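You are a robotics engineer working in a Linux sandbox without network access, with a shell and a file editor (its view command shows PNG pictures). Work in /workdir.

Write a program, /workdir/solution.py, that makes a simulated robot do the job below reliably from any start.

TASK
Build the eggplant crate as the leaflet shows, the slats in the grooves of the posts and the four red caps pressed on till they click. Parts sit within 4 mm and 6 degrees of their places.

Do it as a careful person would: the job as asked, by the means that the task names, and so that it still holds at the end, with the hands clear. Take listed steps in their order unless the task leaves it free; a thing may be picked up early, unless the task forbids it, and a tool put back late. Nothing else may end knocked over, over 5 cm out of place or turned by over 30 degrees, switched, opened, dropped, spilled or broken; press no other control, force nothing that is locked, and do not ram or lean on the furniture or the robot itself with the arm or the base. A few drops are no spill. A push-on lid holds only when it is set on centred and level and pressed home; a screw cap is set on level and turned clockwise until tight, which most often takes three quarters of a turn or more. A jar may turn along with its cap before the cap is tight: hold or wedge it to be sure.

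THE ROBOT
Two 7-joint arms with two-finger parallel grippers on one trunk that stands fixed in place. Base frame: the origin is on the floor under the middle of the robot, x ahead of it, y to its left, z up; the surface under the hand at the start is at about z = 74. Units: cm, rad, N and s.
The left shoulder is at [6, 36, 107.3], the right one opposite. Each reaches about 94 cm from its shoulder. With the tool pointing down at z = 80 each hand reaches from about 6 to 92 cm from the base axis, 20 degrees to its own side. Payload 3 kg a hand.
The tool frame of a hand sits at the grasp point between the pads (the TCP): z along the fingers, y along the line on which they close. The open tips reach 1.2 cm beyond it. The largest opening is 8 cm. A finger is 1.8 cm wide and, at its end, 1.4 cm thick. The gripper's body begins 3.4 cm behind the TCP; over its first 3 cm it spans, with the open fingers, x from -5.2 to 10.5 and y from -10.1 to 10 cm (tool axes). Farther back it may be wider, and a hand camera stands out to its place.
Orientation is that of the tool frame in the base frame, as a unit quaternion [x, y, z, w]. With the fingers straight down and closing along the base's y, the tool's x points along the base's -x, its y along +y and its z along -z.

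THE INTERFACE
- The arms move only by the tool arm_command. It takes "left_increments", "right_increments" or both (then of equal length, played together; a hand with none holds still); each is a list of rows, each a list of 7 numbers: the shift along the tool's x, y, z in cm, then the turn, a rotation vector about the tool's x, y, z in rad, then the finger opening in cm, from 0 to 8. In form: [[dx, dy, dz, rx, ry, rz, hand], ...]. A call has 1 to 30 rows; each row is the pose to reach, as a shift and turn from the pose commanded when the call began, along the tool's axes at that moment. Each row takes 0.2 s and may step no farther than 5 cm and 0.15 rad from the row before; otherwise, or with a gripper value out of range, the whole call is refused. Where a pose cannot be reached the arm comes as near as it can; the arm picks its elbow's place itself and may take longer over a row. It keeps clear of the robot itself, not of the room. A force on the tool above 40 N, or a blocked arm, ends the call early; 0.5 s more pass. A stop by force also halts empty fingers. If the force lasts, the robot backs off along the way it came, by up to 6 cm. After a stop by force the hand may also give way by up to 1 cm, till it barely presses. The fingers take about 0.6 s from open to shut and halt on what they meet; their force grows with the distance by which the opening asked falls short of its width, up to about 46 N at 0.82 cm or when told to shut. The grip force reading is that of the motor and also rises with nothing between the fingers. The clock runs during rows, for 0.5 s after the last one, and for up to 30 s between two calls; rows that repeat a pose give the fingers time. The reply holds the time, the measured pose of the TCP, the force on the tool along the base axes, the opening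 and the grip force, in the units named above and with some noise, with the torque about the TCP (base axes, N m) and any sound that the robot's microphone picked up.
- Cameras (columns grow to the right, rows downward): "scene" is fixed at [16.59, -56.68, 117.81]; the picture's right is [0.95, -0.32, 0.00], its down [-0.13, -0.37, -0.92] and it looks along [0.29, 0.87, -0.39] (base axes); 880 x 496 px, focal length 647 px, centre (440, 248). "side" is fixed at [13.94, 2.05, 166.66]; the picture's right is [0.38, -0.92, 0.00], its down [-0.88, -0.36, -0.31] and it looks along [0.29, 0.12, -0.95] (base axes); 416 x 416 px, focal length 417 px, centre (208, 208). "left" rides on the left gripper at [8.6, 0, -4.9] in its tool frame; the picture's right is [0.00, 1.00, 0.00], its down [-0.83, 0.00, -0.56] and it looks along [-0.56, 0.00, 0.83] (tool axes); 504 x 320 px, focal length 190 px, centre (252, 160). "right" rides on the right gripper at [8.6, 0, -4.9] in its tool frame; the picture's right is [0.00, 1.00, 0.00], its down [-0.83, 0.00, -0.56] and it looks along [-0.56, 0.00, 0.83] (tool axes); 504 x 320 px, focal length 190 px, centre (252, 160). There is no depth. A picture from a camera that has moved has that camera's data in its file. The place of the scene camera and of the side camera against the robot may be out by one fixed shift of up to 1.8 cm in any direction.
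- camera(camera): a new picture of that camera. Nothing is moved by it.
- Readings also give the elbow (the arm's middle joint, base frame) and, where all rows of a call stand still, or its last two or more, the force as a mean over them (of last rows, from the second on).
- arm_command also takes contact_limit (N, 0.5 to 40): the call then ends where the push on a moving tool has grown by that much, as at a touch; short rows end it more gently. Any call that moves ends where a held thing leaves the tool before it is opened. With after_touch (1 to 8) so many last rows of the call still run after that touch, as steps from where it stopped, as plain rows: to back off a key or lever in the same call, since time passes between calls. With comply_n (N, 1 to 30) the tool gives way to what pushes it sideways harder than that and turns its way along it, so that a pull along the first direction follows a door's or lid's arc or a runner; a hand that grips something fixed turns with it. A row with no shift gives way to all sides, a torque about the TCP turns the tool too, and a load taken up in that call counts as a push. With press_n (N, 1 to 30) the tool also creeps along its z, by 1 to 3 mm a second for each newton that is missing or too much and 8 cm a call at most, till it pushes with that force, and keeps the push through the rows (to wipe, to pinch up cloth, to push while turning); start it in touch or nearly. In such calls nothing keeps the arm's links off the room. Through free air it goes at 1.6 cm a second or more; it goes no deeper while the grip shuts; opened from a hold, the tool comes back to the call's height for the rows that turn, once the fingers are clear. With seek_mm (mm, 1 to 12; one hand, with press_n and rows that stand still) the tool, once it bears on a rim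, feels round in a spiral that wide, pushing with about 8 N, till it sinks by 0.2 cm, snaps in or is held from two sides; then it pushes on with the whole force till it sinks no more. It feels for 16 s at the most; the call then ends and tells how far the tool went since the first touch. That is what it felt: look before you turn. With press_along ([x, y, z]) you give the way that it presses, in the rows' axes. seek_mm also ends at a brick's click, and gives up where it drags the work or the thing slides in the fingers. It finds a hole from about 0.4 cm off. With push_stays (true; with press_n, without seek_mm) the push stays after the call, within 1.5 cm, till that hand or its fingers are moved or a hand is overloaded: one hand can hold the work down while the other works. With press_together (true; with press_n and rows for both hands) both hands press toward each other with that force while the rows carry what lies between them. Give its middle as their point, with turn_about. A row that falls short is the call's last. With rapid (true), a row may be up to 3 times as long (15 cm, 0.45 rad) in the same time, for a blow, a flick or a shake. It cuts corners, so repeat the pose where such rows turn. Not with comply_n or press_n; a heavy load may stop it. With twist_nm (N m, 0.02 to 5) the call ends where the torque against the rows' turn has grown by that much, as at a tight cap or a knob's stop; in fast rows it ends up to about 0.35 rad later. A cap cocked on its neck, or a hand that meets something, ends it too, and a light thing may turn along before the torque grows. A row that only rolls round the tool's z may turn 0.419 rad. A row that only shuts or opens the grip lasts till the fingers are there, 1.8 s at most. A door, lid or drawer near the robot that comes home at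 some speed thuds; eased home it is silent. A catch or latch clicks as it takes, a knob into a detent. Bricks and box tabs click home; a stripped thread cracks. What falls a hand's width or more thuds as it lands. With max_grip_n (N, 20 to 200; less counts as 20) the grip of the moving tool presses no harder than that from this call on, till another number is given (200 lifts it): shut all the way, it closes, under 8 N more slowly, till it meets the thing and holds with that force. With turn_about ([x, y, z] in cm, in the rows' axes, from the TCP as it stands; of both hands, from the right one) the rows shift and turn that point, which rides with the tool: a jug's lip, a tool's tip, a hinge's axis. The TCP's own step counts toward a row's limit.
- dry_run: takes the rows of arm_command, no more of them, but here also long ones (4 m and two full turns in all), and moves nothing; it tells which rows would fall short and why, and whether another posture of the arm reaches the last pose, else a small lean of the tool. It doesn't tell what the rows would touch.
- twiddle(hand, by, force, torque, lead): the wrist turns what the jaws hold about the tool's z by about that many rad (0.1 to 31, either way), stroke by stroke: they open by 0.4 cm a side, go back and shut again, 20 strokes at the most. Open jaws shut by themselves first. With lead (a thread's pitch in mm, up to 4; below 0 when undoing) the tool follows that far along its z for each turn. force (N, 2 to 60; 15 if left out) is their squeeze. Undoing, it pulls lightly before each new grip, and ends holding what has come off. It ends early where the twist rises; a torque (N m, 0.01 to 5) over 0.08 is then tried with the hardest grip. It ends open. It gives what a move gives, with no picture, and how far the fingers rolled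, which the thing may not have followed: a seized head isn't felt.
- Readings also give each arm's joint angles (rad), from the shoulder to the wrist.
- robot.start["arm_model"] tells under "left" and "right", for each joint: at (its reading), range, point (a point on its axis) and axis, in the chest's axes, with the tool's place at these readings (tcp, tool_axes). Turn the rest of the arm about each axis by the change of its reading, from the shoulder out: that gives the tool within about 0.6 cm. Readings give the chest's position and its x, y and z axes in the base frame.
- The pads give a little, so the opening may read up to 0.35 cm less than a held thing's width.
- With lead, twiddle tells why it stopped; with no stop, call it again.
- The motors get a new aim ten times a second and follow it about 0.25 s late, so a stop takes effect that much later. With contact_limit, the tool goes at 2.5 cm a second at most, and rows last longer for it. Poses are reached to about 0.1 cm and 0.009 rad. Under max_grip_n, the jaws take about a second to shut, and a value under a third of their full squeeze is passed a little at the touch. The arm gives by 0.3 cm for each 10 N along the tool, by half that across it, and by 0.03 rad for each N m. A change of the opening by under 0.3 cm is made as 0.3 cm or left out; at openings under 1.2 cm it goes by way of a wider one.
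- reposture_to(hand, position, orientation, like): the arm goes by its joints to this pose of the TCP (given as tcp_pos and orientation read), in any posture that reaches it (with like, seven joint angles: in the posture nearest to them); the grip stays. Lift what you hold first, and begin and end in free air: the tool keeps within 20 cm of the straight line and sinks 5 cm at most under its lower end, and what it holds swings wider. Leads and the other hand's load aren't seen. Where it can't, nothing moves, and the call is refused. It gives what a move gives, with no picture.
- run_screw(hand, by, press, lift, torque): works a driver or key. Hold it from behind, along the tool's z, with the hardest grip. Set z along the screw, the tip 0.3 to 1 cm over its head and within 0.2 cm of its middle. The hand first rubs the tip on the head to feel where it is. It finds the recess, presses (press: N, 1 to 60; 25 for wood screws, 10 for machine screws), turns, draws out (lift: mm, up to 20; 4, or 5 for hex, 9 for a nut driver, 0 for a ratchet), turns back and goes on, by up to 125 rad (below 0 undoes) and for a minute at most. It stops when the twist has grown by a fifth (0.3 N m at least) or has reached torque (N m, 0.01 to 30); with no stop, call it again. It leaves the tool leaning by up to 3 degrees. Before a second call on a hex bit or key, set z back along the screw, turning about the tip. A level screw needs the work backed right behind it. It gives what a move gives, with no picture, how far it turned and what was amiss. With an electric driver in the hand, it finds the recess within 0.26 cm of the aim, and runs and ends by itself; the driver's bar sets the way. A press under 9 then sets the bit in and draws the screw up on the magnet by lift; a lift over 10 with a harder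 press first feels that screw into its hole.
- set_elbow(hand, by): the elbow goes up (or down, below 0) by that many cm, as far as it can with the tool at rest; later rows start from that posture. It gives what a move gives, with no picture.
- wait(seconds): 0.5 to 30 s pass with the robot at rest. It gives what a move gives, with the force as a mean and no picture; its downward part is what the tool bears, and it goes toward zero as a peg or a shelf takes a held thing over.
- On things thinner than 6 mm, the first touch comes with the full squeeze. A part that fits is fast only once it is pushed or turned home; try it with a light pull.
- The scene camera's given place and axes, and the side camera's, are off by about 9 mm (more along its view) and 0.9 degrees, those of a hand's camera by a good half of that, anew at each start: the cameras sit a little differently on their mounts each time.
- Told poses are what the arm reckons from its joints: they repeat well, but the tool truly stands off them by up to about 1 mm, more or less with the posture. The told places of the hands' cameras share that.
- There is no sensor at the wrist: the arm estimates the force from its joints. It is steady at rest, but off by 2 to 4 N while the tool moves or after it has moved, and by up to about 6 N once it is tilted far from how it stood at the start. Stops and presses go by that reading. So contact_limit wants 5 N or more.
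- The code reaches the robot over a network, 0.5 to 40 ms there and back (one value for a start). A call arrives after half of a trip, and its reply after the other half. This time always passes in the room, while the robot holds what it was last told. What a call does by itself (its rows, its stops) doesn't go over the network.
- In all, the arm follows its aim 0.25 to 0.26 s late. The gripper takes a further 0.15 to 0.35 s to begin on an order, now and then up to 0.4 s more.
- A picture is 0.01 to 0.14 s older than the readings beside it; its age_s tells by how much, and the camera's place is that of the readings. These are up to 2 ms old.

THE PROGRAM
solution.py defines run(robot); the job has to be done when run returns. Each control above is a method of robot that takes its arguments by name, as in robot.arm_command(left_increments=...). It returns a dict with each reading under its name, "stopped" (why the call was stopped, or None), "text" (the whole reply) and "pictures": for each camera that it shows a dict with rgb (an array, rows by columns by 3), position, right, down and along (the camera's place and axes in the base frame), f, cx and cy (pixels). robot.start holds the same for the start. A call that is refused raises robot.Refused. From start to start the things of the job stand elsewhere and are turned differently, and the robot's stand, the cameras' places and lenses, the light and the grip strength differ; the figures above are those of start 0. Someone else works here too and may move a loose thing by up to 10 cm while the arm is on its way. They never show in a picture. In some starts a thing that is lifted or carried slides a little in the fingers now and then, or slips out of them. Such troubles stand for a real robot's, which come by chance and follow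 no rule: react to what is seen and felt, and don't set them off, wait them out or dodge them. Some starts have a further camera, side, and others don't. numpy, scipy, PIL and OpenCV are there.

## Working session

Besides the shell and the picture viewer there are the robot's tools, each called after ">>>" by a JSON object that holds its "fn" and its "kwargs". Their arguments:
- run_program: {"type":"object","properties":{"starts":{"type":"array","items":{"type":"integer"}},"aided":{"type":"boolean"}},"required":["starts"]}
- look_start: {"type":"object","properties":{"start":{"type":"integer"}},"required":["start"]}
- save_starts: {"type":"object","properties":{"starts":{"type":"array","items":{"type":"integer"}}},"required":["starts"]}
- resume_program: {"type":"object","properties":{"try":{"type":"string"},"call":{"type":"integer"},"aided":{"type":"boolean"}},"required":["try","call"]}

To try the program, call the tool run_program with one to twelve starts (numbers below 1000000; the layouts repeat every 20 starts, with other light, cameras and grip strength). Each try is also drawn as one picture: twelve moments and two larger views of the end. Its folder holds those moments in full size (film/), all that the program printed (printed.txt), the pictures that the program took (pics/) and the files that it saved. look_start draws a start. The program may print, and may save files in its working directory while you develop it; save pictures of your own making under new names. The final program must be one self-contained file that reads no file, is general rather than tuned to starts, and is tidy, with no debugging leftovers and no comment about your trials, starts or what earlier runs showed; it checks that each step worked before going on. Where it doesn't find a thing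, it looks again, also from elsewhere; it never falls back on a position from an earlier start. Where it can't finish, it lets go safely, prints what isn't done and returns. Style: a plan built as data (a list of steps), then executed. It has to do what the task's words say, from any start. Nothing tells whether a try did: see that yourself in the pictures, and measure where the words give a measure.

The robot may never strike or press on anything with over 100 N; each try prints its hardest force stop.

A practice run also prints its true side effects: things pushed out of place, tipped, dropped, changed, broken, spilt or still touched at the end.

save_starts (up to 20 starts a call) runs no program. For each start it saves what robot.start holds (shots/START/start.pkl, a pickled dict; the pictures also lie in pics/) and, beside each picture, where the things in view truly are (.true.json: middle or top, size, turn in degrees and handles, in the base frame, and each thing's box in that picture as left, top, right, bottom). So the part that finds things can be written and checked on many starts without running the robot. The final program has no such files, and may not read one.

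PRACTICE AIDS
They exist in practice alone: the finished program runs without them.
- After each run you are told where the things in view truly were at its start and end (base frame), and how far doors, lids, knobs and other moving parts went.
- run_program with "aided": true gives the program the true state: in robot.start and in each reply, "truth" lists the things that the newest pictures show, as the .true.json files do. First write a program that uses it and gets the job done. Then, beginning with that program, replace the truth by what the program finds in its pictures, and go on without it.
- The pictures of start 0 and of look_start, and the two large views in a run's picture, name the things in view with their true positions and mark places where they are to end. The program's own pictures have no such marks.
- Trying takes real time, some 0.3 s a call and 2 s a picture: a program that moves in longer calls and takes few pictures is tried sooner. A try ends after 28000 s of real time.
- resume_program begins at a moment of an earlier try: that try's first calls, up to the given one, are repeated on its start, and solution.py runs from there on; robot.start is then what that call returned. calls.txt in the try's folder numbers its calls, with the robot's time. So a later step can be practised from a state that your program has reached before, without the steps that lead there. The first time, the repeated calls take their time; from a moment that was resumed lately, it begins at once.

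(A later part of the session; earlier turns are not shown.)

View /workdir/v/a.png

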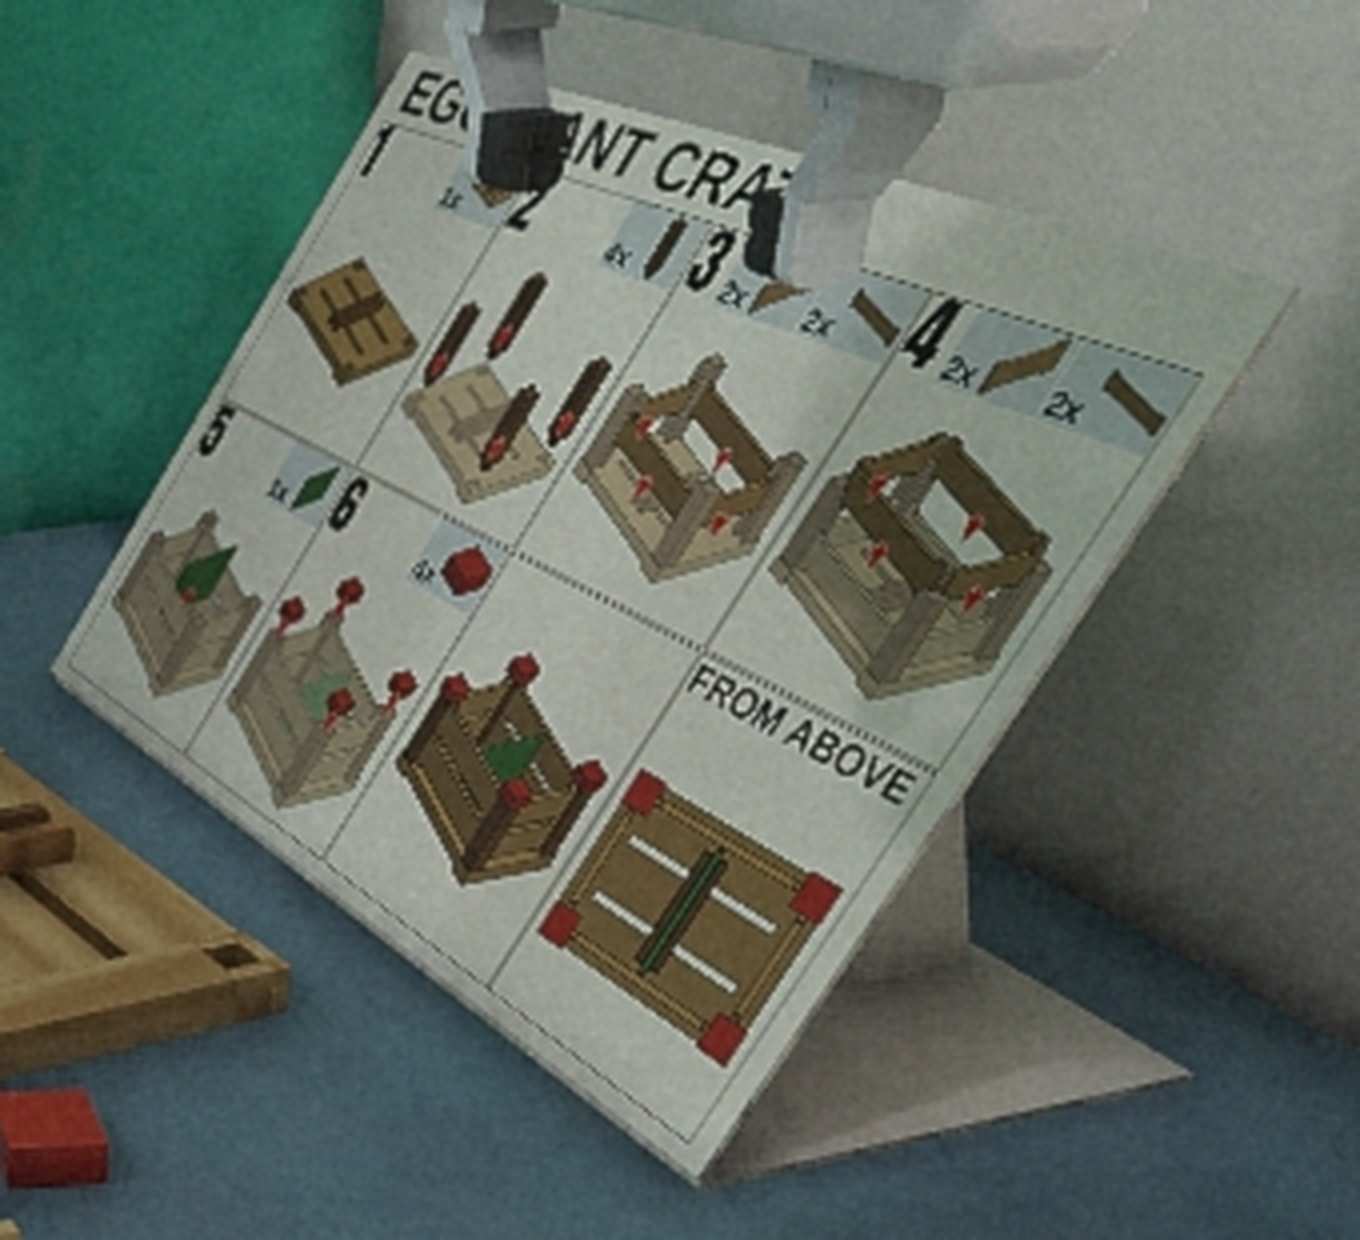

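View /workdir/v/b.png

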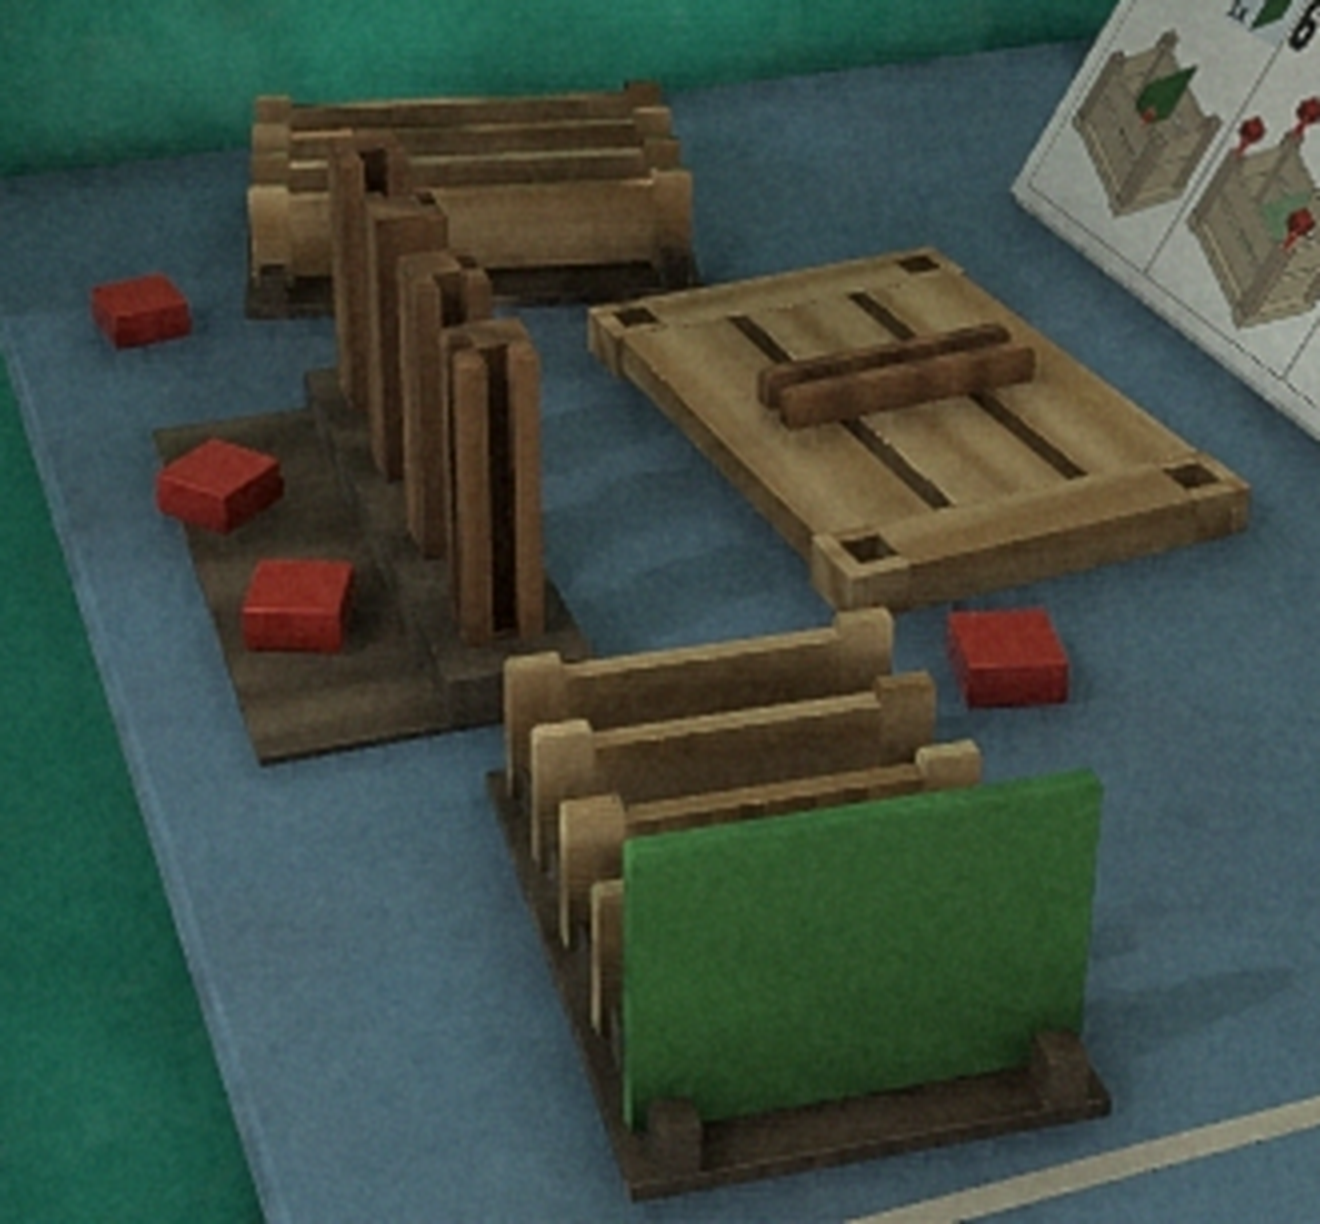

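```bash
cd /workdir; python3 -c "
from PIL import Image, ImageDraw
import os
for g in range(4):
    W=Image.new('RGB',(1760,496*3))
    for k in range(5):
        s=g*5+k
        im=Image.open(f'shots/{s}/pics/000_scene.png').convert('RGB')
        ImageDraw.Draw(im).text((5,5),str(s),fill='yellow')
        W.paste(im,((k%2)*880,(k//2)*496))
    W.save(f'v/scenes{g}.png')
"
python3 - <<'E'
import json,glob,pickle
for s in range(20):
    st=pickle.load(open(f'/workdir/shots/{s}/start.pkl','rb'))
    T={}
    for f in glob.glob(f'/workdir/shots/{s}/pics/*.true.json'):
        for t in json.load(open(f))['things']:
            T[(t['name'],tuple(t['centre']))]=t
    print('==',s,st['left_tcp_pos'],st['right_tcp_pos'],st['chest position'],st['chest axes'][0],st['scene']['position'] if 'scene' in st else None, list(st.get('pictures',{}).keys()))
    for k in sorted(T):
        t=T[k]; print('   ',t['name'],t['centre'],t['size'],t['yaw'],t['tilt'])
E
```

```text
== 0 [57.0, 36.17, 99.56] [56.19, -12.86, 106.85] [0.01, 0.0, 107.31] [1.0, 0.0004, 0.0] None ['scene', 'right', 'left', 'side']
    corner cap [29.7, 34.9, 74.8] [3.1, 3.1, 1.6] -82.0 0
    corner cap [29.8, 19.1, 75.2] [3.1, 3.1, 1.6] -141.0 0
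    corner post [35.9, 6.5, 80.1] [2.4, 2.4, 11.2] 178.0 0
    corner post [36.1, 11.9, 80.1] [2.4, 2.4, 11.2] -92.0 0
    corner post [36.2, 17.3, 80.1] [2.4, 2.4, 11.2] -2.0 0
    corner post [36.4, 22.7, 80.1] [2.4, 2.4, 11.2] -92.0 0
    crate floor [54.3, 16.8, 75.6] [21.8, 15.2, 3.2] -86.0 0
    divider [38.5, -14.7, 78.9] [11.4, 0.7, 8.2] -5.0 0
    long slat [43.2, 33.6, 77.0] [17.8, 0.7, 4.4] -13.0 0
    long slat [44.0, 36.9, 77.0] [17.8, 0.7, 4.4] -13.0 0
    long slat [44.8, 40.3, 77.0] [17.8, 0.7, 4.4] -13.0 0
    long slat [45.6, 43.6, 77.0] [17.8, 0.7, 4.4] -13.0 0
    short slat [38.8, -11.3, 77.0] [11.2, 0.7, 4.4] -5.0 0
    short slat [39.1, -7.9, 77.0] [11.2, 0.7, 4.4] -5.0 0
    short slat [39.4, -4.6, 77.0] [11.2, 0.7, 4.4] -5.0 0
    short slat [39.7, -1.2, 77.0] [11.2, 0.7, 4.4] -5.0 0
== 1 [56.29, 20.96, 108.59] [52.05, -15.84, 102.73] [0.01, 0.01, 107.3] [1.0, 0.0, 0.0] None ['scene', 'right', 'left', 'side']
    corner cap [29.5, 19.9, 75.2] [3.1, 3.1, 1.6] -40.0 11
    corner cap [33.8, 32.8, 74.8] [3.1, 3.1, 1.6] 101.0 0
    corner post [36.5, 7.6, 80.1] [2.4, 2.4, 11.2] 174.0 0
    corner post [37.1, 13.0, 80.1] [2.4, 2.4, 11.2] -96.0 0
    corner post [37.6, 18.4, 80.1] [2.4, 2.4, 11.2] -6.0 0
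    corner post [38.2, 23.8, 80.1] [2.4, 2.4, 11.2] -96.0 0
    crate floor [51.1, 14.4, 75.6] [21.8, 15.2, 3.2] -89.0 0
    divider [45.8, -15.1, 78.9] [11.4, 0.7, 8.2] -4.0 0
    long slat [47.9, 45.3, 77.0] [17.8, 0.7, 4.4] 11.0 0
    long slat [48.5, 41.9, 77.0] [17.8, 0.7, 4.4] 11.0 0
    long slat [49.2, 38.6, 77.0] [17.8, 0.7, 4.4] 11.0 0
    long slat [49.8, 35.2, 77.0] [17.8, 0.7, 4.4] 11.0 0
    short slat [46.0, -11.8, 77.0] [11.2, 0.7, 4.4] -4.0 0
    short slat [46.3, -8.4, 77.0] [11.2, 0.7, 4.4] -4.0 0
    short slat [46.5, -5.0, 77.0] [11.2, 0.7, 4.4] -4.0 0
    short slat [46.8, -1.6, 77.0] [11.2, 0.7, 4.4] -4.0 0
== 2 [38.66, 40.57, 101.04] [40.7, -5.47, 105.08] [0.01, -0.02, 107.29] [1.0, 0.0004, 0.0] None ['scene', 'right', 'left', 'side']
    corner cap [34.3, 7.7, 74.8] [3.1, 3.1, 1.6] -97.0 0
    corner cap [36.2, 2.4, 74.8] [3.1, 3.1, 1.6] 95.0 0
    corner post [41.7, 13.0, 80.1] [2.4, 2.4, 11.2] 179.0 0
    corner post [41.7, 18.4, 80.1] [2.4, 2.4, 11.2] -91.0 0
    corner post [41.8, 23.8, 80.1] [2.4, 2.4, 11.2] -1.0 0
    corner post [41.9, 29.2, 80.1] [2.4, 2.4, 11.2] -91.0 0
    crate floor [56.0, 22.1, 75.6] [21.8, 15.2, 3.2] -88.0 0
    divider [50.0, -6.9, 78.9] [11.4, 0.7, 8.2] 4.0 0
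    long slat [53.1, 40.7, 77.0] [17.8, 0.7, 4.4] -4.0 0
    long slat [53.3, 44.1, 77.0] [17.8, 0.7, 4.4] -4.0 0
    long slat [53.5, 47.5, 77.0] [17.8, 0.7, 4.4] -4.0 0
    long slat [53.7, 50.9, 77.0] [17.8, 0.7, 4.4] -4.0 0
    short slat [49.1, 6.7, 77.0] [11.2, 0.7, 4.4] 4.0 0
    short slat [49.3, 3.3, 77.0] [11.2, 0.7, 4.4] 4.0 0
    short slat [49.6, -0.1, 77.0] [11.2, 0.7, 4.4] 4.0 0
    short slat [49.8, -3.5, 77.0] [11.2, 0.7, 4.4] 4.0 0
== 3 [56.35, 32.1, 105.41] [47.94, -7.38, 101.06] [-0.01, -0.0, 107.29] [1.0, 0.0004, 0.0] None ['scene', 'right', 'left', 'side']
    corner cap [36.3, 39.9, 74.8] [3.1, 3.1, 1.6] 145.0 0
    corner cap [39.1, -2.5, 74.8] [3.1, 3.1, 1.6] -55.0 0
    corner post [42.0, 29.8, 80.1] [2.4, 2.4, 11.2] -79.0 0
    corner post [43.0, 24.5, 80.1] [2.4, 2.4, 11.2] 11.0 0
    corner post [44.0, 19.2, 80.1] [2.4, 2.4, 11.2] -79.0 0
    corner post [44.9, 13.9, 80.1] [2.4, 2.4, 11.2] -169.0 0
    crate floor [58.2, 21.5, 75.6] [21.8, 15.2, 3.2] -87.0 0
    divider [51.6, -9.0, 78.9] [11.4, 0.7, 8.2] 9.0 0
    long slat [49.4, 50.7, 77.0] [17.8, 0.7, 4.4] 23.0 0
    long slat [50.7, 47.6, 77.0] [17.8, 0.7, 4.4] 23.0 0
    long slat [52.1, 44.5, 77.0] [17.8, 0.7, 4.4] 23.0 0
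    long slat [53.4, 41.4, 77.0] [17.8, 0.7, 4.4] 23.0 0
    short slat [49.4, 4.4, 77.0] [11.2, 0.7, 4.4] 9.0 0
    short slat [50.0, 1.1, 77.0] [11.2, 0.7, 4.4] 9.0 0
    short slat [50.5, -2.3, 77.0] [11.2, 0.7, 4.4] 9.0 0
    short slat [51.1, -5.7, 77.0] [11.2, 0.7, 4.4] 9.0 0
== 4 [64.36, 25.08, 101.04] [61.91, -24.75, 102.81] [0.01, 0.01, 107.31] [1.0, 0.0004, 0.0] None ['scene', 'right', 'left', 'side']
    corner cap [36.4, 43.7, 74.8] [3.1, 3.1, 1.6] 88.0 0
    corner cap [37.1, 36.9, 74.8] [3.1, 3.1, 1.6] -112.0 0
    corner post [36.9, 22.4, 80.1] [2.4, 2.4, 11.2] -88.0 0
    corner post [37.1, 17.0, 80.1] [2.4, 2.4, 11.2] 2.0 0
    corner post [37.2, 11.6, 80.1] [2.4, 2.4, 11.2] -88.0 0
    corner post [37.4, 6.2, 80.1] [2.4, 2.4, 11.2] -178.0 0
    crate floor [51.0, 14.3, 75.6] [21.8, 15.2, 3.2] -92.0 0
    divider [52.7, -18.3, 78.9] [11.4, 0.7, 8.2] -6.0 0
    long slat [50.9, 31.9, 77.0] [17.8, 0.7, 4.4] -16.0 0
    long slat [51.9, 35.2, 77.0] [17.8, 0.7, 4.4] -16.0 0
    long slat [52.8, 38.5, 77.0] [17.8, 0.7, 4.4] -16.0 0
    long slat [53.8, 41.7, 77.0] [17.8, 0.7, 4.4] -16.0 0
    short slat [53.1, -14.9, 77.0] [11.2, 0.7, 4.4] -6.0 0
    short slat [53.5, -11.6, 77.0] [11.2, 0.7, 4.4] -6.0 0
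    short slat [53.8, -8.2, 77.0] [11.2, 0.7, 4.4] -6.0 0
    short slat [54.2, -4.8, 77.0] [11.2, 0.7, 4.4] -6.0 0
== 5 [51.59, 31.27, 105.28] [53.92, -10.51, 100.74] [0.0, -0.01, 107.3] [1.0, 0.0004, 0.0] None ['scene', 'right', 'left', 'side']
    corner cap [32.7, 22.7, 75.2] [3.1, 3.1, 1.6] 94.0 0
    corner cap [38.1, 48.7, 74.8] [3.1, 3.1, 1.6] -164.0 0
    corner post [40.2, 17.6, 80.1] [2.4, 2.4, 11.2] -90.0 0
    corner post [40.2, 23.0, 80.1] [2.4, 2.4, 11.2] 0.0 0
    corner post [40.2, 28.4, 80.1] [2.4, 2.4, 11.2] -90.0 0
    corner post [40.3, 12.2, 80.1] [2.4, 2.4, 11.2] -180.0 0
    crate floor [53.1, 20.0, 75.6] [21.8, 15.2, 3.2] -88.0 0
    divider [54.5, -8.9, 78.9] [11.4, 0.7, 8.2] 1.0 0
    long slat [51.1, 50.0, 77.0] [17.8, 0.7, 4.4] 8.0 0
    long slat [51.6, 46.6, 77.0] [17.8, 0.7, 4.4] 8.0 0
    long slat [52.0, 43.2, 77.0] [17.8, 0.7, 4.4] 8.0 0
    long slat [52.5, 39.9, 77.0] [17.8, 0.7, 4.4] 8.0 0
    short slat [54.3, 4.7, 77.0] [11.2, 0.7, 4.4] 1.0 0
    short slat [54.4, -2.1, 77.0] [11.2, 0.7, 4.4] 1.0 0
    short slat [54.4, 1.3, 77.0] [11.2, 0.7, 4.4] 1.0 0
    short slat [54.5, -5.5, 77.0] [11.2, 0.7, 4.4] 1.0 0
== 6 [49.13, 23.42, 105.67] [52.71, -20.64, 105.52] [0.01, 0.01, 107.3] [1.0, 0.0, 0.0] None ['scene', 'right', 'left', 'side']
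    corner cap [29.1, 14.7, 75.1] [3.1, 3.1, 1.6] -6.0 13
    corner cap [33.6, 36.0, 74.8] [3.1, 3.1, 1.6] 34.0 0
    corner post [37.2, 7.7, 80.1] [2.4, 2.4, 11.2] 177.0 0
    corner post [37.5, 13.1, 80.1] [2.4, 2.4, 11.2] -93.0 0
    corner post [37.7, 18.5, 80.1] [2.4, 2.4, 11.2] -3.0 0
    corner post [38.0, 23.9, 80.1] [2.4, 2.4, 11.2] -93.0 0
    crate floor [53.4, 14.6, 75.6] [21.8, 15.2, 3.2] -84.0 0
    divider [54.1, -17.0, 78.9] [11.4, 0.7, 8.2] 25.0 0
    long slat [49.4, 34.8, 77.0] [17.8, 0.7, 4.4] -8.0 0
    long slat [49.9, 38.2, 77.0] [17.8, 0.7, 4.4] -8.0 0
    long slat [50.3, 41.5, 77.0] [17.8, 0.7, 4.4] -8.0 0
    long slat [50.8, 44.9, 77.0] [17.8, 0.7, 4.4] -8.0 0
    short slat [48.3, -4.7, 77.0] [11.2, 0.7, 4.4] 25.0 0
    short slat [49.7, -7.7, 77.0] [11.2, 0.7, 4.4] 25.0 0
    short slat [51.2, -10.8, 77.0] [11.2, 0.7, 4.4] 25.0 0
    short slat [52.6, -13.9, 77.0] [11.2, 0.7, 4.4] 25.0 0
== 7 [55.33, 35.61, 105.54] [51.24, -15.21, 99.09] [-0.02, -0.01, 107.3] [1.0, 0.0004, 0.0] None ['scene', 'right', 'left', 'side']
    corner cap [30.6, 34.7, 74.8] [3.1, 3.1, 1.6] -12.0 0
    corner cap [32.4, 48.1, 74.8] [3.1, 3.1, 1.6] -174.0 0
    corner post [36.5, 7.6, 80.1] [2.4, 2.4, 11.2] -180.0 0
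    corner post [36.5, 13.0, 80.1] [2.4, 2.4, 11.2] -90.0 0
    corner post [36.5, 18.4, 80.1] [2.4, 2.4, 11.2] 0.0 0
    corner post [36.5, 23.8, 80.1] [2.4, 2.4, 11.2] -90.0 0
    crate floor [52.2, 19.3, 75.6] [21.8, 15.2, 3.2] 178.0 0
    divider [51.0, -15.6, 78.9] [11.4, 0.7, 8.2] -2.0 0
    long slat [43.6, 32.0, 77.0] [17.8, 0.7, 4.4] -1.0 0
    long slat [43.7, 35.4, 77.0] [17.8, 0.7, 4.4] -1.0 0
    long slat [43.7, 38.8, 77.0] [17.8, 0.7, 4.4] -1.0 0
    long slat [43.8, 42.2, 77.0] [17.8, 0.7, 4.4] -1.0 0
    short slat [51.1, -12.2, 77.0] [11.2, 0.7, 4.4] -2.0 0
    short slat [51.2, -8.8, 77.0] [11.2, 0.7, 4.4] -2.0 0
    short slat [51.3, -5.4, 77.0] [11.2, 0.7, 4.4] -2.0 0
    short slat [51.4, -2.0, 77.0] [11.2, 0.7, 4.4] -2.0 0
== 8 [46.61, 29.87, 107.95] [64.7, -23.91, 107.59] [-0.01, -0.0, 107.29] [1.0, 0.0004, 0.0] None ['scene', 'right', 'left', 'side']
    corner cap [50.5, 6.9, 75.2] [3.1, 3.1, 1.6] 98.0 0
    corner cap [76.6, 48.4, 74.8] [3.1, 3.1, 1.6] -167.0 0
    corner post [55.0, 7.8, 80.1] [2.4, 2.4, 11.2] 176.0 0
    corner post [55.3, 13.2, 80.1] [2.4, 2.4, 11.2] -94.0 0
    corner post [55.6, 18.6, 80.1] [2.4, 2.4, 11.2] -4.0 0
    corner post [56.0, 23.9, 80.1] [2.4, 2.4, 11.2] -94.0 0
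    crate floor [72.6, 14.5, 75.6] [21.8, 15.2, 3.2] -88.0 0
    divider [73.2, -14.1, 78.9] [11.4, 0.7, 8.2] -7.0 0
    long slat [65.8, 41.4, 77.0] [17.8, 0.7, 4.4] 1.0 0
    long slat [65.9, 34.6, 77.0] [17.8, 0.7, 4.4] 1.0 0
    long slat [65.9, 38.0, 77.0] [17.8, 0.7, 4.4] 1.0 0
    long slat [66.0, 31.2, 77.0] [17.8, 0.7, 4.4] 1.0 0
    short slat [73.6, -10.8, 77.0] [11.2, 0.7, 4.4] -7.0 0
    short slat [74.0, -7.4, 77.0] [11.2, 0.7, 4.4] -7.0 0
    short slat [74.4, -4.0, 77.0] [11.2, 0.7, 4.4] -7.0 0
    short slat [74.8, -0.6, 77.0] [11.2, 0.7, 4.4] -7.0 0
== 9 [38.54, 39.22, 104.87] [57.51, 0.0, 99.35] [0.02, -0.0, 107.31] [1.0, 0.0, 0.0] None ['scene', 'right', 'left', 'side']
    corner cap [44.6, 46.4, 74.8] [3.1, 3.1, 1.6] 55.0 0
    corner cap [45.1, 32.4, 75.2] [3.1, 3.1, 1.6] 38.0 0
    corner post [52.1, 33.5, 80.1] [2.4, 2.4, 11.2] -90.0 0
    corner post [52.2, 22.7, 80.1] [2.4, 2.4, 11.2] -90.0 0
    corner post [52.2, 28.1, 80.1] [2.4, 2.4, 11.2] 0.0 0
    corner post [52.3, 17.3, 80.1] [2.4, 2.4, 11.2] -180.0 0
    crate floor [69.6, 24.8, 75.6] [21.8, 15.2, 3.2] -97.0 0
    divider [56.7, -3.9, 78.9] [11.4, 0.7, 8.2] 0.0 0
    long slat [60.0, 55.5, 77.0] [17.8, 0.7, 4.4] 7.0 0
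    long slat [60.4, 52.1, 77.0] [17.8, 0.7, 4.4] 7.0 0
    long slat [60.8, 48.7, 77.0] [17.8, 0.7, 4.4] 7.0 0
    long slat [61.2, 45.4, 77.0] [17.8, 0.7, 4.4] 7.0 0
    short slat [56.7, -0.5, 77.0] [11.2, 0.7, 4.4] 0.0 0
    short slat [56.7, 2.9, 77.0] [11.2, 0.7, 4.4] 0.0 0
    short slat [56.7, 6.3, 77.0] [11.2, 0.7, 4.4] 0.0 0
    short slat [56.7, 9.7, 77.0] [11.2, 0.7, 4.4] 0.0 0
== 10 [49.91, 31.61, 102.81] [59.19, -23.88, 106.43] [0.0, -0.01, 107.3] [1.0, 0.0004, 0.0] None ['scene', 'right', 'left', 'side']
    corner cap [26.8, 13.8, 75.0] [3.1, 3.1, 1.6] 45.0 6
    corner cap [33.6, 43.1, 74.8] [3.1, 3.1, 1.6] 85.0 0
    corner post [36.8, 7.1, 80.1] [2.4, 2.4, 11.2] 180.0 0
    corner post [36.8, 12.5, 80.1] [2.4, 2.4, 11.2] -90.0 0
    corner post [36.8, 17.9, 80.1] [2.4, 2.4, 11.2] 0.0 0
    corner post [36.8, 23.3, 80.1] [2.4, 2.4, 11.2] -90.0 0
    crate floor [49.2, 14.4, 75.6] [21.8, 15.2, 3.2] -86.0 0
    divider [59.3, -15.1, 78.9] [11.4, 0.7, 8.2] 32.0 0
    long slat [46.6, 46.6, 77.0] [17.8, 0.7, 4.4] 9.0 0
    long slat [47.1, 43.2, 77.0] [17.8, 0.7, 4.4] 9.0 0
    long slat [47.7, 39.9, 77.0] [17.8, 0.7, 4.4] 9.0 0
    long slat [48.2, 36.5, 77.0] [17.8, 0.7, 4.4] 9.0 0
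    short slat [52.2, -3.5, 77.0] [11.2, 0.7, 4.4] 32.0 0
    short slat [54.0, -6.4, 77.0] [11.2, 0.7, 4.4] 32.0 0
    short slat [55.8, -9.3, 77.0] [11.2, 0.7, 4.4] 32.0 0
    short slat [57.6, -12.2, 77.0] [11.2, 0.7, 4.4] 32.0 0
== 11 [51.97, 35.98, 98.65] [57.8, -14.56, 103.47] [-0.0, -0.0, 107.29] [1.0, 0.0004, 0.0] None ['scene', 'right', 'left', 'side']
    corner cap [49.8, -5.4, 74.8] [3.1, 3.1, 1.6] 35.0 0
    corner cap [50.1, 33.8, 74.8] [3.1, 3.1, 1.6] 18.0 0
    corner post [54.2, 27.0, 80.1] [2.4, 2.4, 11.2] -88.0 0
    corner post [54.4, 21.6, 80.1] [2.4, 2.4, 11.2] 2.0 0
    corner post [54.6, 16.2, 80.1] [2.4, 2.4, 11.2] -88.0 0
    corner post [54.7, 10.8, 80.1] [2.4, 2.4, 11.2] -178.0 0
    crate floor [68.2, 20.1, 75.6] [21.8, 15.2, 3.2] -98.0 0
    divider [71.3, -11.8, 78.9] [11.4, 0.7, 8.2] 20.0 0
    long slat [64.9, 48.3, 77.0] [17.8, 0.7, 4.4] 20.0 0
    long slat [66.0, 45.1, 77.0] [17.8, 0.7, 4.4] 20.0 0
    long slat [67.2, 41.9, 77.0] [17.8, 0.7, 4.4] 20.0 0
    long slat [68.3, 38.7, 77.0] [17.8, 0.7, 4.4] 20.0 0
    short slat [66.6, 0.9, 77.0] [11.2, 0.7, 4.4] 20.0 0
    short slat [67.7, -2.3, 77.0] [11.2, 0.7, 4.4] 20.0 0
    short slat [68.9, -5.4, 77.0] [11.2, 0.7, 4.4] 20.0 0
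    short slat [70.1, -8.6, 77.0] [11.2, 0.7, 4.4] 20.0 0
== 12 [51.89, 32.22, 104.76] [53.61, -16.01, 107.6] [0.0, -0.0, 107.29] [1.0, 0.0004, 0.0] None ['scene', 'right', 'left', 'side']
    corner cap [28.9, 34.8, 74.8] [3.1, 3.1, 1.6] 59.0 0
    corner cap [31.4, 18.4, 75.2] [3.1, 3.1, 1.6] -85.0 0
    corner post [36.5, 24.3, 80.1] [2.4, 2.4, 11.2] -85.0 0
    corner post [36.9, 18.9, 80.1] [2.4, 2.4, 11.2] 5.0 0
    corner post [37.4, 13.5, 80.1] [2.4, 2.4, 11.2] -85.0 0
    corner post [37.8, 8.1, 80.1] [2.4, 2.4, 11.2] -175.0 0
    crate floor [51.0, 17.0, 75.6] [21.8, 15.2, 3.2] -89.0 0
    divider [52.4, -17.0, 78.9] [11.4, 0.7, 8.2] 27.0 0
    long slat [42.5, 35.9, 77.0] [17.8, 0.7, 4.4] -21.0 0
    long slat [43.8, 39.1, 77.0] [17.8, 0.7, 4.4] -21.0 0
    long slat [45.0, 42.3, 77.0] [17.8, 0.7, 4.4] -21.0 0
    long slat [46.3, 45.4, 77.0] [17.8, 0.7, 4.4] -21.0 0
    short slat [46.2, -4.9, 77.0] [11.2, 0.7, 4.4] 27.0 0
    short slat [47.7, -8.0, 77.0] [11.2, 0.7, 4.4] 27.0 0
    short slat [49.3, -11.0, 77.0] [11.2, 0.7, 4.4] 27.0 0
    short slat [50.9, -14.0, 77.0] [11.2, 0.7, 4.4] 27.0 0
== 13 [44.06, 39.41, 102.31] [66.25, -3.84, 104.0] [-0.01, -0.02, 107.3] [1.0, 0.0, 0.0] None ['scene', 'right', 'left', 'side']
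    corner cap [50.3, 12.2, 74.8] [3.1, 3.1, 1.6] 102.0 0
    corner cap [56.3, 57.9, 74.8] [3.1, 3.1, 1.6] -57.0 0
    corner post [51.3, 19.0, 80.1] [2.4, 2.4, 11.2] 176.0 0
    corner post [51.7, 24.4, 80.1] [2.4, 2.4, 11.2] -94.0 0
    corner post [52.1, 29.8, 80.1] [2.4, 2.4, 11.2] -4.0 0
    corner post [52.5, 35.2, 80.1] [2.4, 2.4, 11.2] -94.0 0
    crate floor [65.4, 25.3, 75.6] [21.8, 15.2, 3.2] -91.0 0
    divider [55.7, -6.8, 78.9] [11.4, 0.7, 8.2] 3.0 0
    long slat [59.5, 41.6, 77.0] [17.8, 0.7, 4.4] 0.0 0
    long slat [59.5, 45.0, 77.0] [17.8, 0.7, 4.4] 0.0 0
    long slat [59.5, 48.4, 77.0] [17.8, 0.7, 4.4] 0.0 0
    long slat [59.5, 51.8, 77.0] [17.8, 0.7, 4.4] 0.0 0
    short slat [55.0, 6.8, 77.0] [11.2, 0.7, 4.4] 3.0 0
    short slat [55.1, 3.4, 77.0] [11.2, 0.7, 4.4] 3.0 0
    short slat [55.3, 0.0, 77.0] [11.2, 0.7, 4.4] 3.0 0
    short slat [55.5, -3.4, 77.0] [11.2, 0.7, 4.4] 3.0 0
== 14 [48.05, 28.25, 107.7] [53.97, -23.92, 107.45] [-0.0, -0.01, 107.31] [1.0, 0.0, 0.0] None ['scene', 'right', 'left', 'side']
    corner cap [41.8, 24.3, 75.1] [3.1, 3.1, 1.6] -118.0 8
    corner cap [43.9, 32.6, 74.8] [3.1, 3.1, 1.6] 151.0 0
    corner post [50.6, 7.2, 80.1] [2.4, 2.4, 11.2] 179.0 0
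    corner post [50.7, 12.6, 80.1] [2.4, 2.4, 11.2] -91.0 0
    corner post [50.8, 18.0, 80.1] [2.4, 2.4, 11.2] -1.0 0
    corner post [50.8, 23.4, 80.1] [2.4, 2.4, 11.2] -91.0 0
    crate floor [63.6, 16.4, 75.6] [21.8, 15.2, 3.2] -87.0 0
    divider [65.2, -17.2, 78.9] [11.4, 0.7, 8.2] 19.0 0
    long slat [58.3, 41.3, 77.0] [17.8, 0.7, 4.4] 1.0 0
    long slat [58.4, 34.5, 77.0] [17.8, 0.7, 4.4] 1.0 0
    long slat [58.4, 37.9, 77.0] [17.8, 0.7, 4.4] 1.0 0
    long slat [58.5, 31.1, 77.0] [17.8, 0.7, 4.4] 1.0 0
    short slat [60.8, -4.3, 77.0] [11.2, 0.7, 4.4] 19.0 0
    short slat [61.9, -7.5, 77.0] [11.2, 0.7, 4.4] 19.0 0
    short slat [63.0, -10.7, 77.0] [11.2, 0.7, 4.4] 19.0 0
    short slat [64.1, -13.9, 77.0] [11.2, 0.7, 4.4] 19.0 0
== 15 [45.05, 38.48, 108.83] [40.75, -4.81, 105.76] [0.0, 0.0, 107.31] [1.0, 0.0, 0.0] None ['scene', 'right', 'left', 'side']
    corner cap [41.3, 47.7, 74.8] [3.1, 3.1, 1.6] -45.0 0
    corner cap [54.7, 58.2, 74.8] [3.1, 3.1, 1.6] 5.0 0
    corner post [46.5, 17.6, 80.1] [2.4, 2.4, 11.2] -180.0 0
    corner post [46.5, 23.0, 80.1] [2.4, 2.4, 11.2] -90.0 0
    corner post [46.5, 28.4, 80.1] [2.4, 2.4, 11.2] 0.0 0
    corner post [46.5, 33.8, 80.1] [2.4, 2.4, 11.2] -90.0 0
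    crate floor [62.0, 24.8, 75.6] [21.8, 15.2, 3.2] -86.0 0
    divider [55.1, -8.9, 78.9] [11.4, 0.7, 8.2] -3.0 0
    long slat [56.0, 51.5, 77.0] [17.8, 0.7, 4.4] 1.0 0
    long slat [56.1, 44.7, 77.0] [17.8, 0.7, 4.4] 1.0 0
    long slat [56.1, 48.1, 77.0] [17.8, 0.7, 4.4] 1.0 0
    long slat [56.2, 41.3, 77.0] [17.8, 0.7, 4.4] 1.0 0
    short slat [55.3, -5.5, 77.0] [11.2, 0.7, 4.4] -3.0 0
    short slat [55.5, -2.1, 77.0] [11.2, 0.7, 4.4] -3.0 0
    short slat [55.7, 1.3, 77.0] [11.2, 0.7, 4.4] -3.0 0
    short slat [55.9, 4.7, 77.0] [11.2, 0.7, 4.4] -3.0 0
== 16 [43.96, 34.57, 105.65] [67.24, -18.82, 108.45] [-0.02, -0.01, 107.3] [1.0, 0.0004, 0.0] None ['scene', 'right', 'left', 'side']
    corner cap [45.1, 7.0, 74.8] [3.1, 3.1, 1.6] 51.0 0
    corner cap [50.2, 46.6, 74.8] [3.1, 3.1, 1.6] 43.0 0
    corner post [51.5, 12.6, 80.1] [2.4, 2.4, 11.2] -180.0 0
    corner post [51.5, 18.0, 80.1] [2.4, 2.4, 11.2] -90.0 0
    corner post [51.5, 23.4, 80.1] [2.4, 2.4, 11.2] 0.0 0
    corner post [51.5, 28.8, 80.1] [2.4, 2.4, 11.2] -90.0 0
    crate floor [63.3, 18.9, 75.6] [21.8, 15.2, 3.2] -89.0 0
    divider [65.1, -10.1, 78.9] [11.4, 0.7, 8.2] 34.0 0
    long slat [64.5, 50.7, 77.0] [17.8, 0.7, 4.4] 16.0 0
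    long slat [65.5, 47.4, 77.0] [17.8, 0.7, 4.4] 16.0 0
    long slat [66.4, 44.1, 77.0] [17.8, 0.7, 4.4] 16.0 0
    long slat [67.4, 40.9, 77.0] [17.8, 0.7, 4.4] 16.0 0
    short slat [57.6, 1.3, 77.0] [11.2, 0.7, 4.4] 34.0 0
    short slat [59.5, -1.6, 77.0] [11.2, 0.7, 4.4] 34.0 0
    short slat [61.3, -4.4, 77.0] [11.2, 0.7, 4.4] 34.0 0
    short slat [63.2, -7.2, 77.0] [11.2, 0.7, 4.4] 34.0 0
== 17 [50.69, 28.34, 99.56] [64.76, -19.23, 101.23] [0.01, -0.01, 107.29] [1.0, 0.0004, 0.0] None ['scene', 'right', 'left', 'side']
    corner cap [38.7, 31.5, 74.8] [3.1, 3.1, 1.6] 159.0 0
    corner cap [39.5, 43.1, 74.8] [3.1, 3.1, 1.6] 138.0 0
    corner post [46.5, 7.6, 80.1] [2.4, 2.4, 11.2] -180.0 0
    corner post [46.5, 13.0, 80.1] [2.4, 2.4, 11.2] -90.0 0
    corner post [46.5, 18.4, 80.1] [2.4, 2.4, 11.2] 0.0 0
    corner post [46.5, 23.8, 80.1] [2.4, 2.4, 11.2] -90.0 0
    crate floor [58.9, 15.5, 75.6] [21.8, 15.2, 3.2] -92.0 0
    divider [56.3, -14.2, 78.9] [11.4, 0.7, 8.2] -10.0 0
    long slat [55.8, 44.3, 77.0] [17.8, 0.7, 4.4] 3.0 0
    long slat [55.9, 40.9, 77.0] [17.8, 0.7, 4.4] 3.0 0
    long slat [56.1, 37.5, 77.0] [17.8, 0.7, 4.4] 3.0 0
    long slat [56.2, 34.1, 77.0] [17.8, 0.7, 4.4] 3.0 0
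    short slat [56.9, -10.8, 77.0] [11.2, 0.7, 4.4] -10.0 0
    short slat [57.5, -7.5, 77.0] [11.2, 0.7, 4.4] -10.0 0
    short slat [58.1, -4.2, 77.0] [11.2, 0.7, 4.4] -10.0 0
    short slat [58.7, -0.8, 77.0] [11.2, 0.7, 4.4] -10.0 0
== 18 [51.76, 40.37, 99.88] [40.52, -6.45, 108.84] [0.0, -0.01, 107.29] [1.0, 0.0, 0.0] None ['scene', 'right', 'left', 'side']
    corner cap [44.7, 22.6, 75.2] [3.1, 3.1, 1.6] -28.0 0
    corner cap [46.2, 31.2, 75.2] [3.1, 3.1, 1.6] -60.0 0
    corner post [51.0, 13.0, 80.1] [2.4, 2.4, 11.2] 174.0 0
    corner post [51.5, 18.3, 80.1] [2.4, 2.4, 11.2] -96.0 0
    corner post [52.1, 23.7, 80.1] [2.4, 2.4, 11.2] -6.0 0
    corner post [52.6, 29.1, 80.1] [2.4, 2.4, 11.2] -96.0 0
    crate floor [66.0, 19.1, 75.6] [21.8, 15.2, 3.2] -94.0 0
    divider [56.6, -10.4, 78.9] [11.4, 0.7, 8.2] 27.0 0
    long slat [59.2, 40.6, 77.0] [17.8, 0.7, 4.4] -6.0 0
    long slat [59.5, 44.0, 77.0] [17.8, 0.7, 4.4] -6.0 0
    long slat [59.9, 47.3, 77.0] [17.8, 0.7, 4.4] -6.0 0
    long slat [60.2, 50.7, 77.0] [17.8, 0.7, 4.4] -6.0 0
    short slat [50.5, 1.7, 77.0] [11.2, 0.7, 4.4] 27.0 0
    short slat [52.1, -1.3, 77.0] [11.2, 0.7, 4.4] 27.0 0
    short slat [53.6, -4.4, 77.0] [11.2, 0.7, 4.4] 27.0 0
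    short slat [55.1, -7.4, 77.0] [11.2, 0.7, 4.4] 27.0 0
== 19 [48.86, 21.15, 106.72] [54.42, -18.44, 107.25] [-0.01, -0.0, 107.31] [1.0, 0.0004, 0.0] None ['scene', 'right', 'left', 'side']
    corner cap [39.3, 28.8, 74.8] [3.1, 3.1, 1.6] 166.0 0
    corner cap [42.1, -4.6, 74.8] [3.1, 3.1, 1.6] 127.0 0
    corner post [46.5, 7.6, 80.1] [2.4, 2.4, 11.2] -180.0 0
    corner post [46.5, 13.0, 80.1] [2.4, 2.4, 11.2] -90.0 0
    corner post [46.5, 18.4, 80.1] [2.4, 2.4, 11.2] 0.0 0
    corner post [46.5, 23.8, 80.1] [2.4, 2.4, 11.2] -90.0 0
    crate floor [59.5, 15.0, 75.6] [21.8, 15.2, 3.2] -88.0 0
    divider [53.9, -18.3, 78.9] [11.4, 0.7, 8.2] 0.0 0
    long slat [52.3, 31.7, 77.0] [17.8, 0.7, 4.4] -5.0 0
    long slat [52.6, 35.1, 77.0] [17.8, 0.7, 4.4] -5.0 0
    long slat [52.9, 38.5, 77.0] [17.8, 0.7, 4.4] -5.0 0
    long slat [53.2, 41.9, 77.0] [17.8, 0.7, 4.4] -5.0 0
    short slat [53.9, -14.9, 77.0] [11.2, 0.7, 4.4] 0.0 0
    short slat [53.9, -11.5, 77.0] [11.2, 0.7, 4.4] 0.0 0
    short slat [53.9, -8.1, 77.0] [11.2, 0.7, 4.4] 0.0 0
    short slat [54.0, -4.7, 77.0] [11.2, 0.7, 4.4] 0.0 0
```

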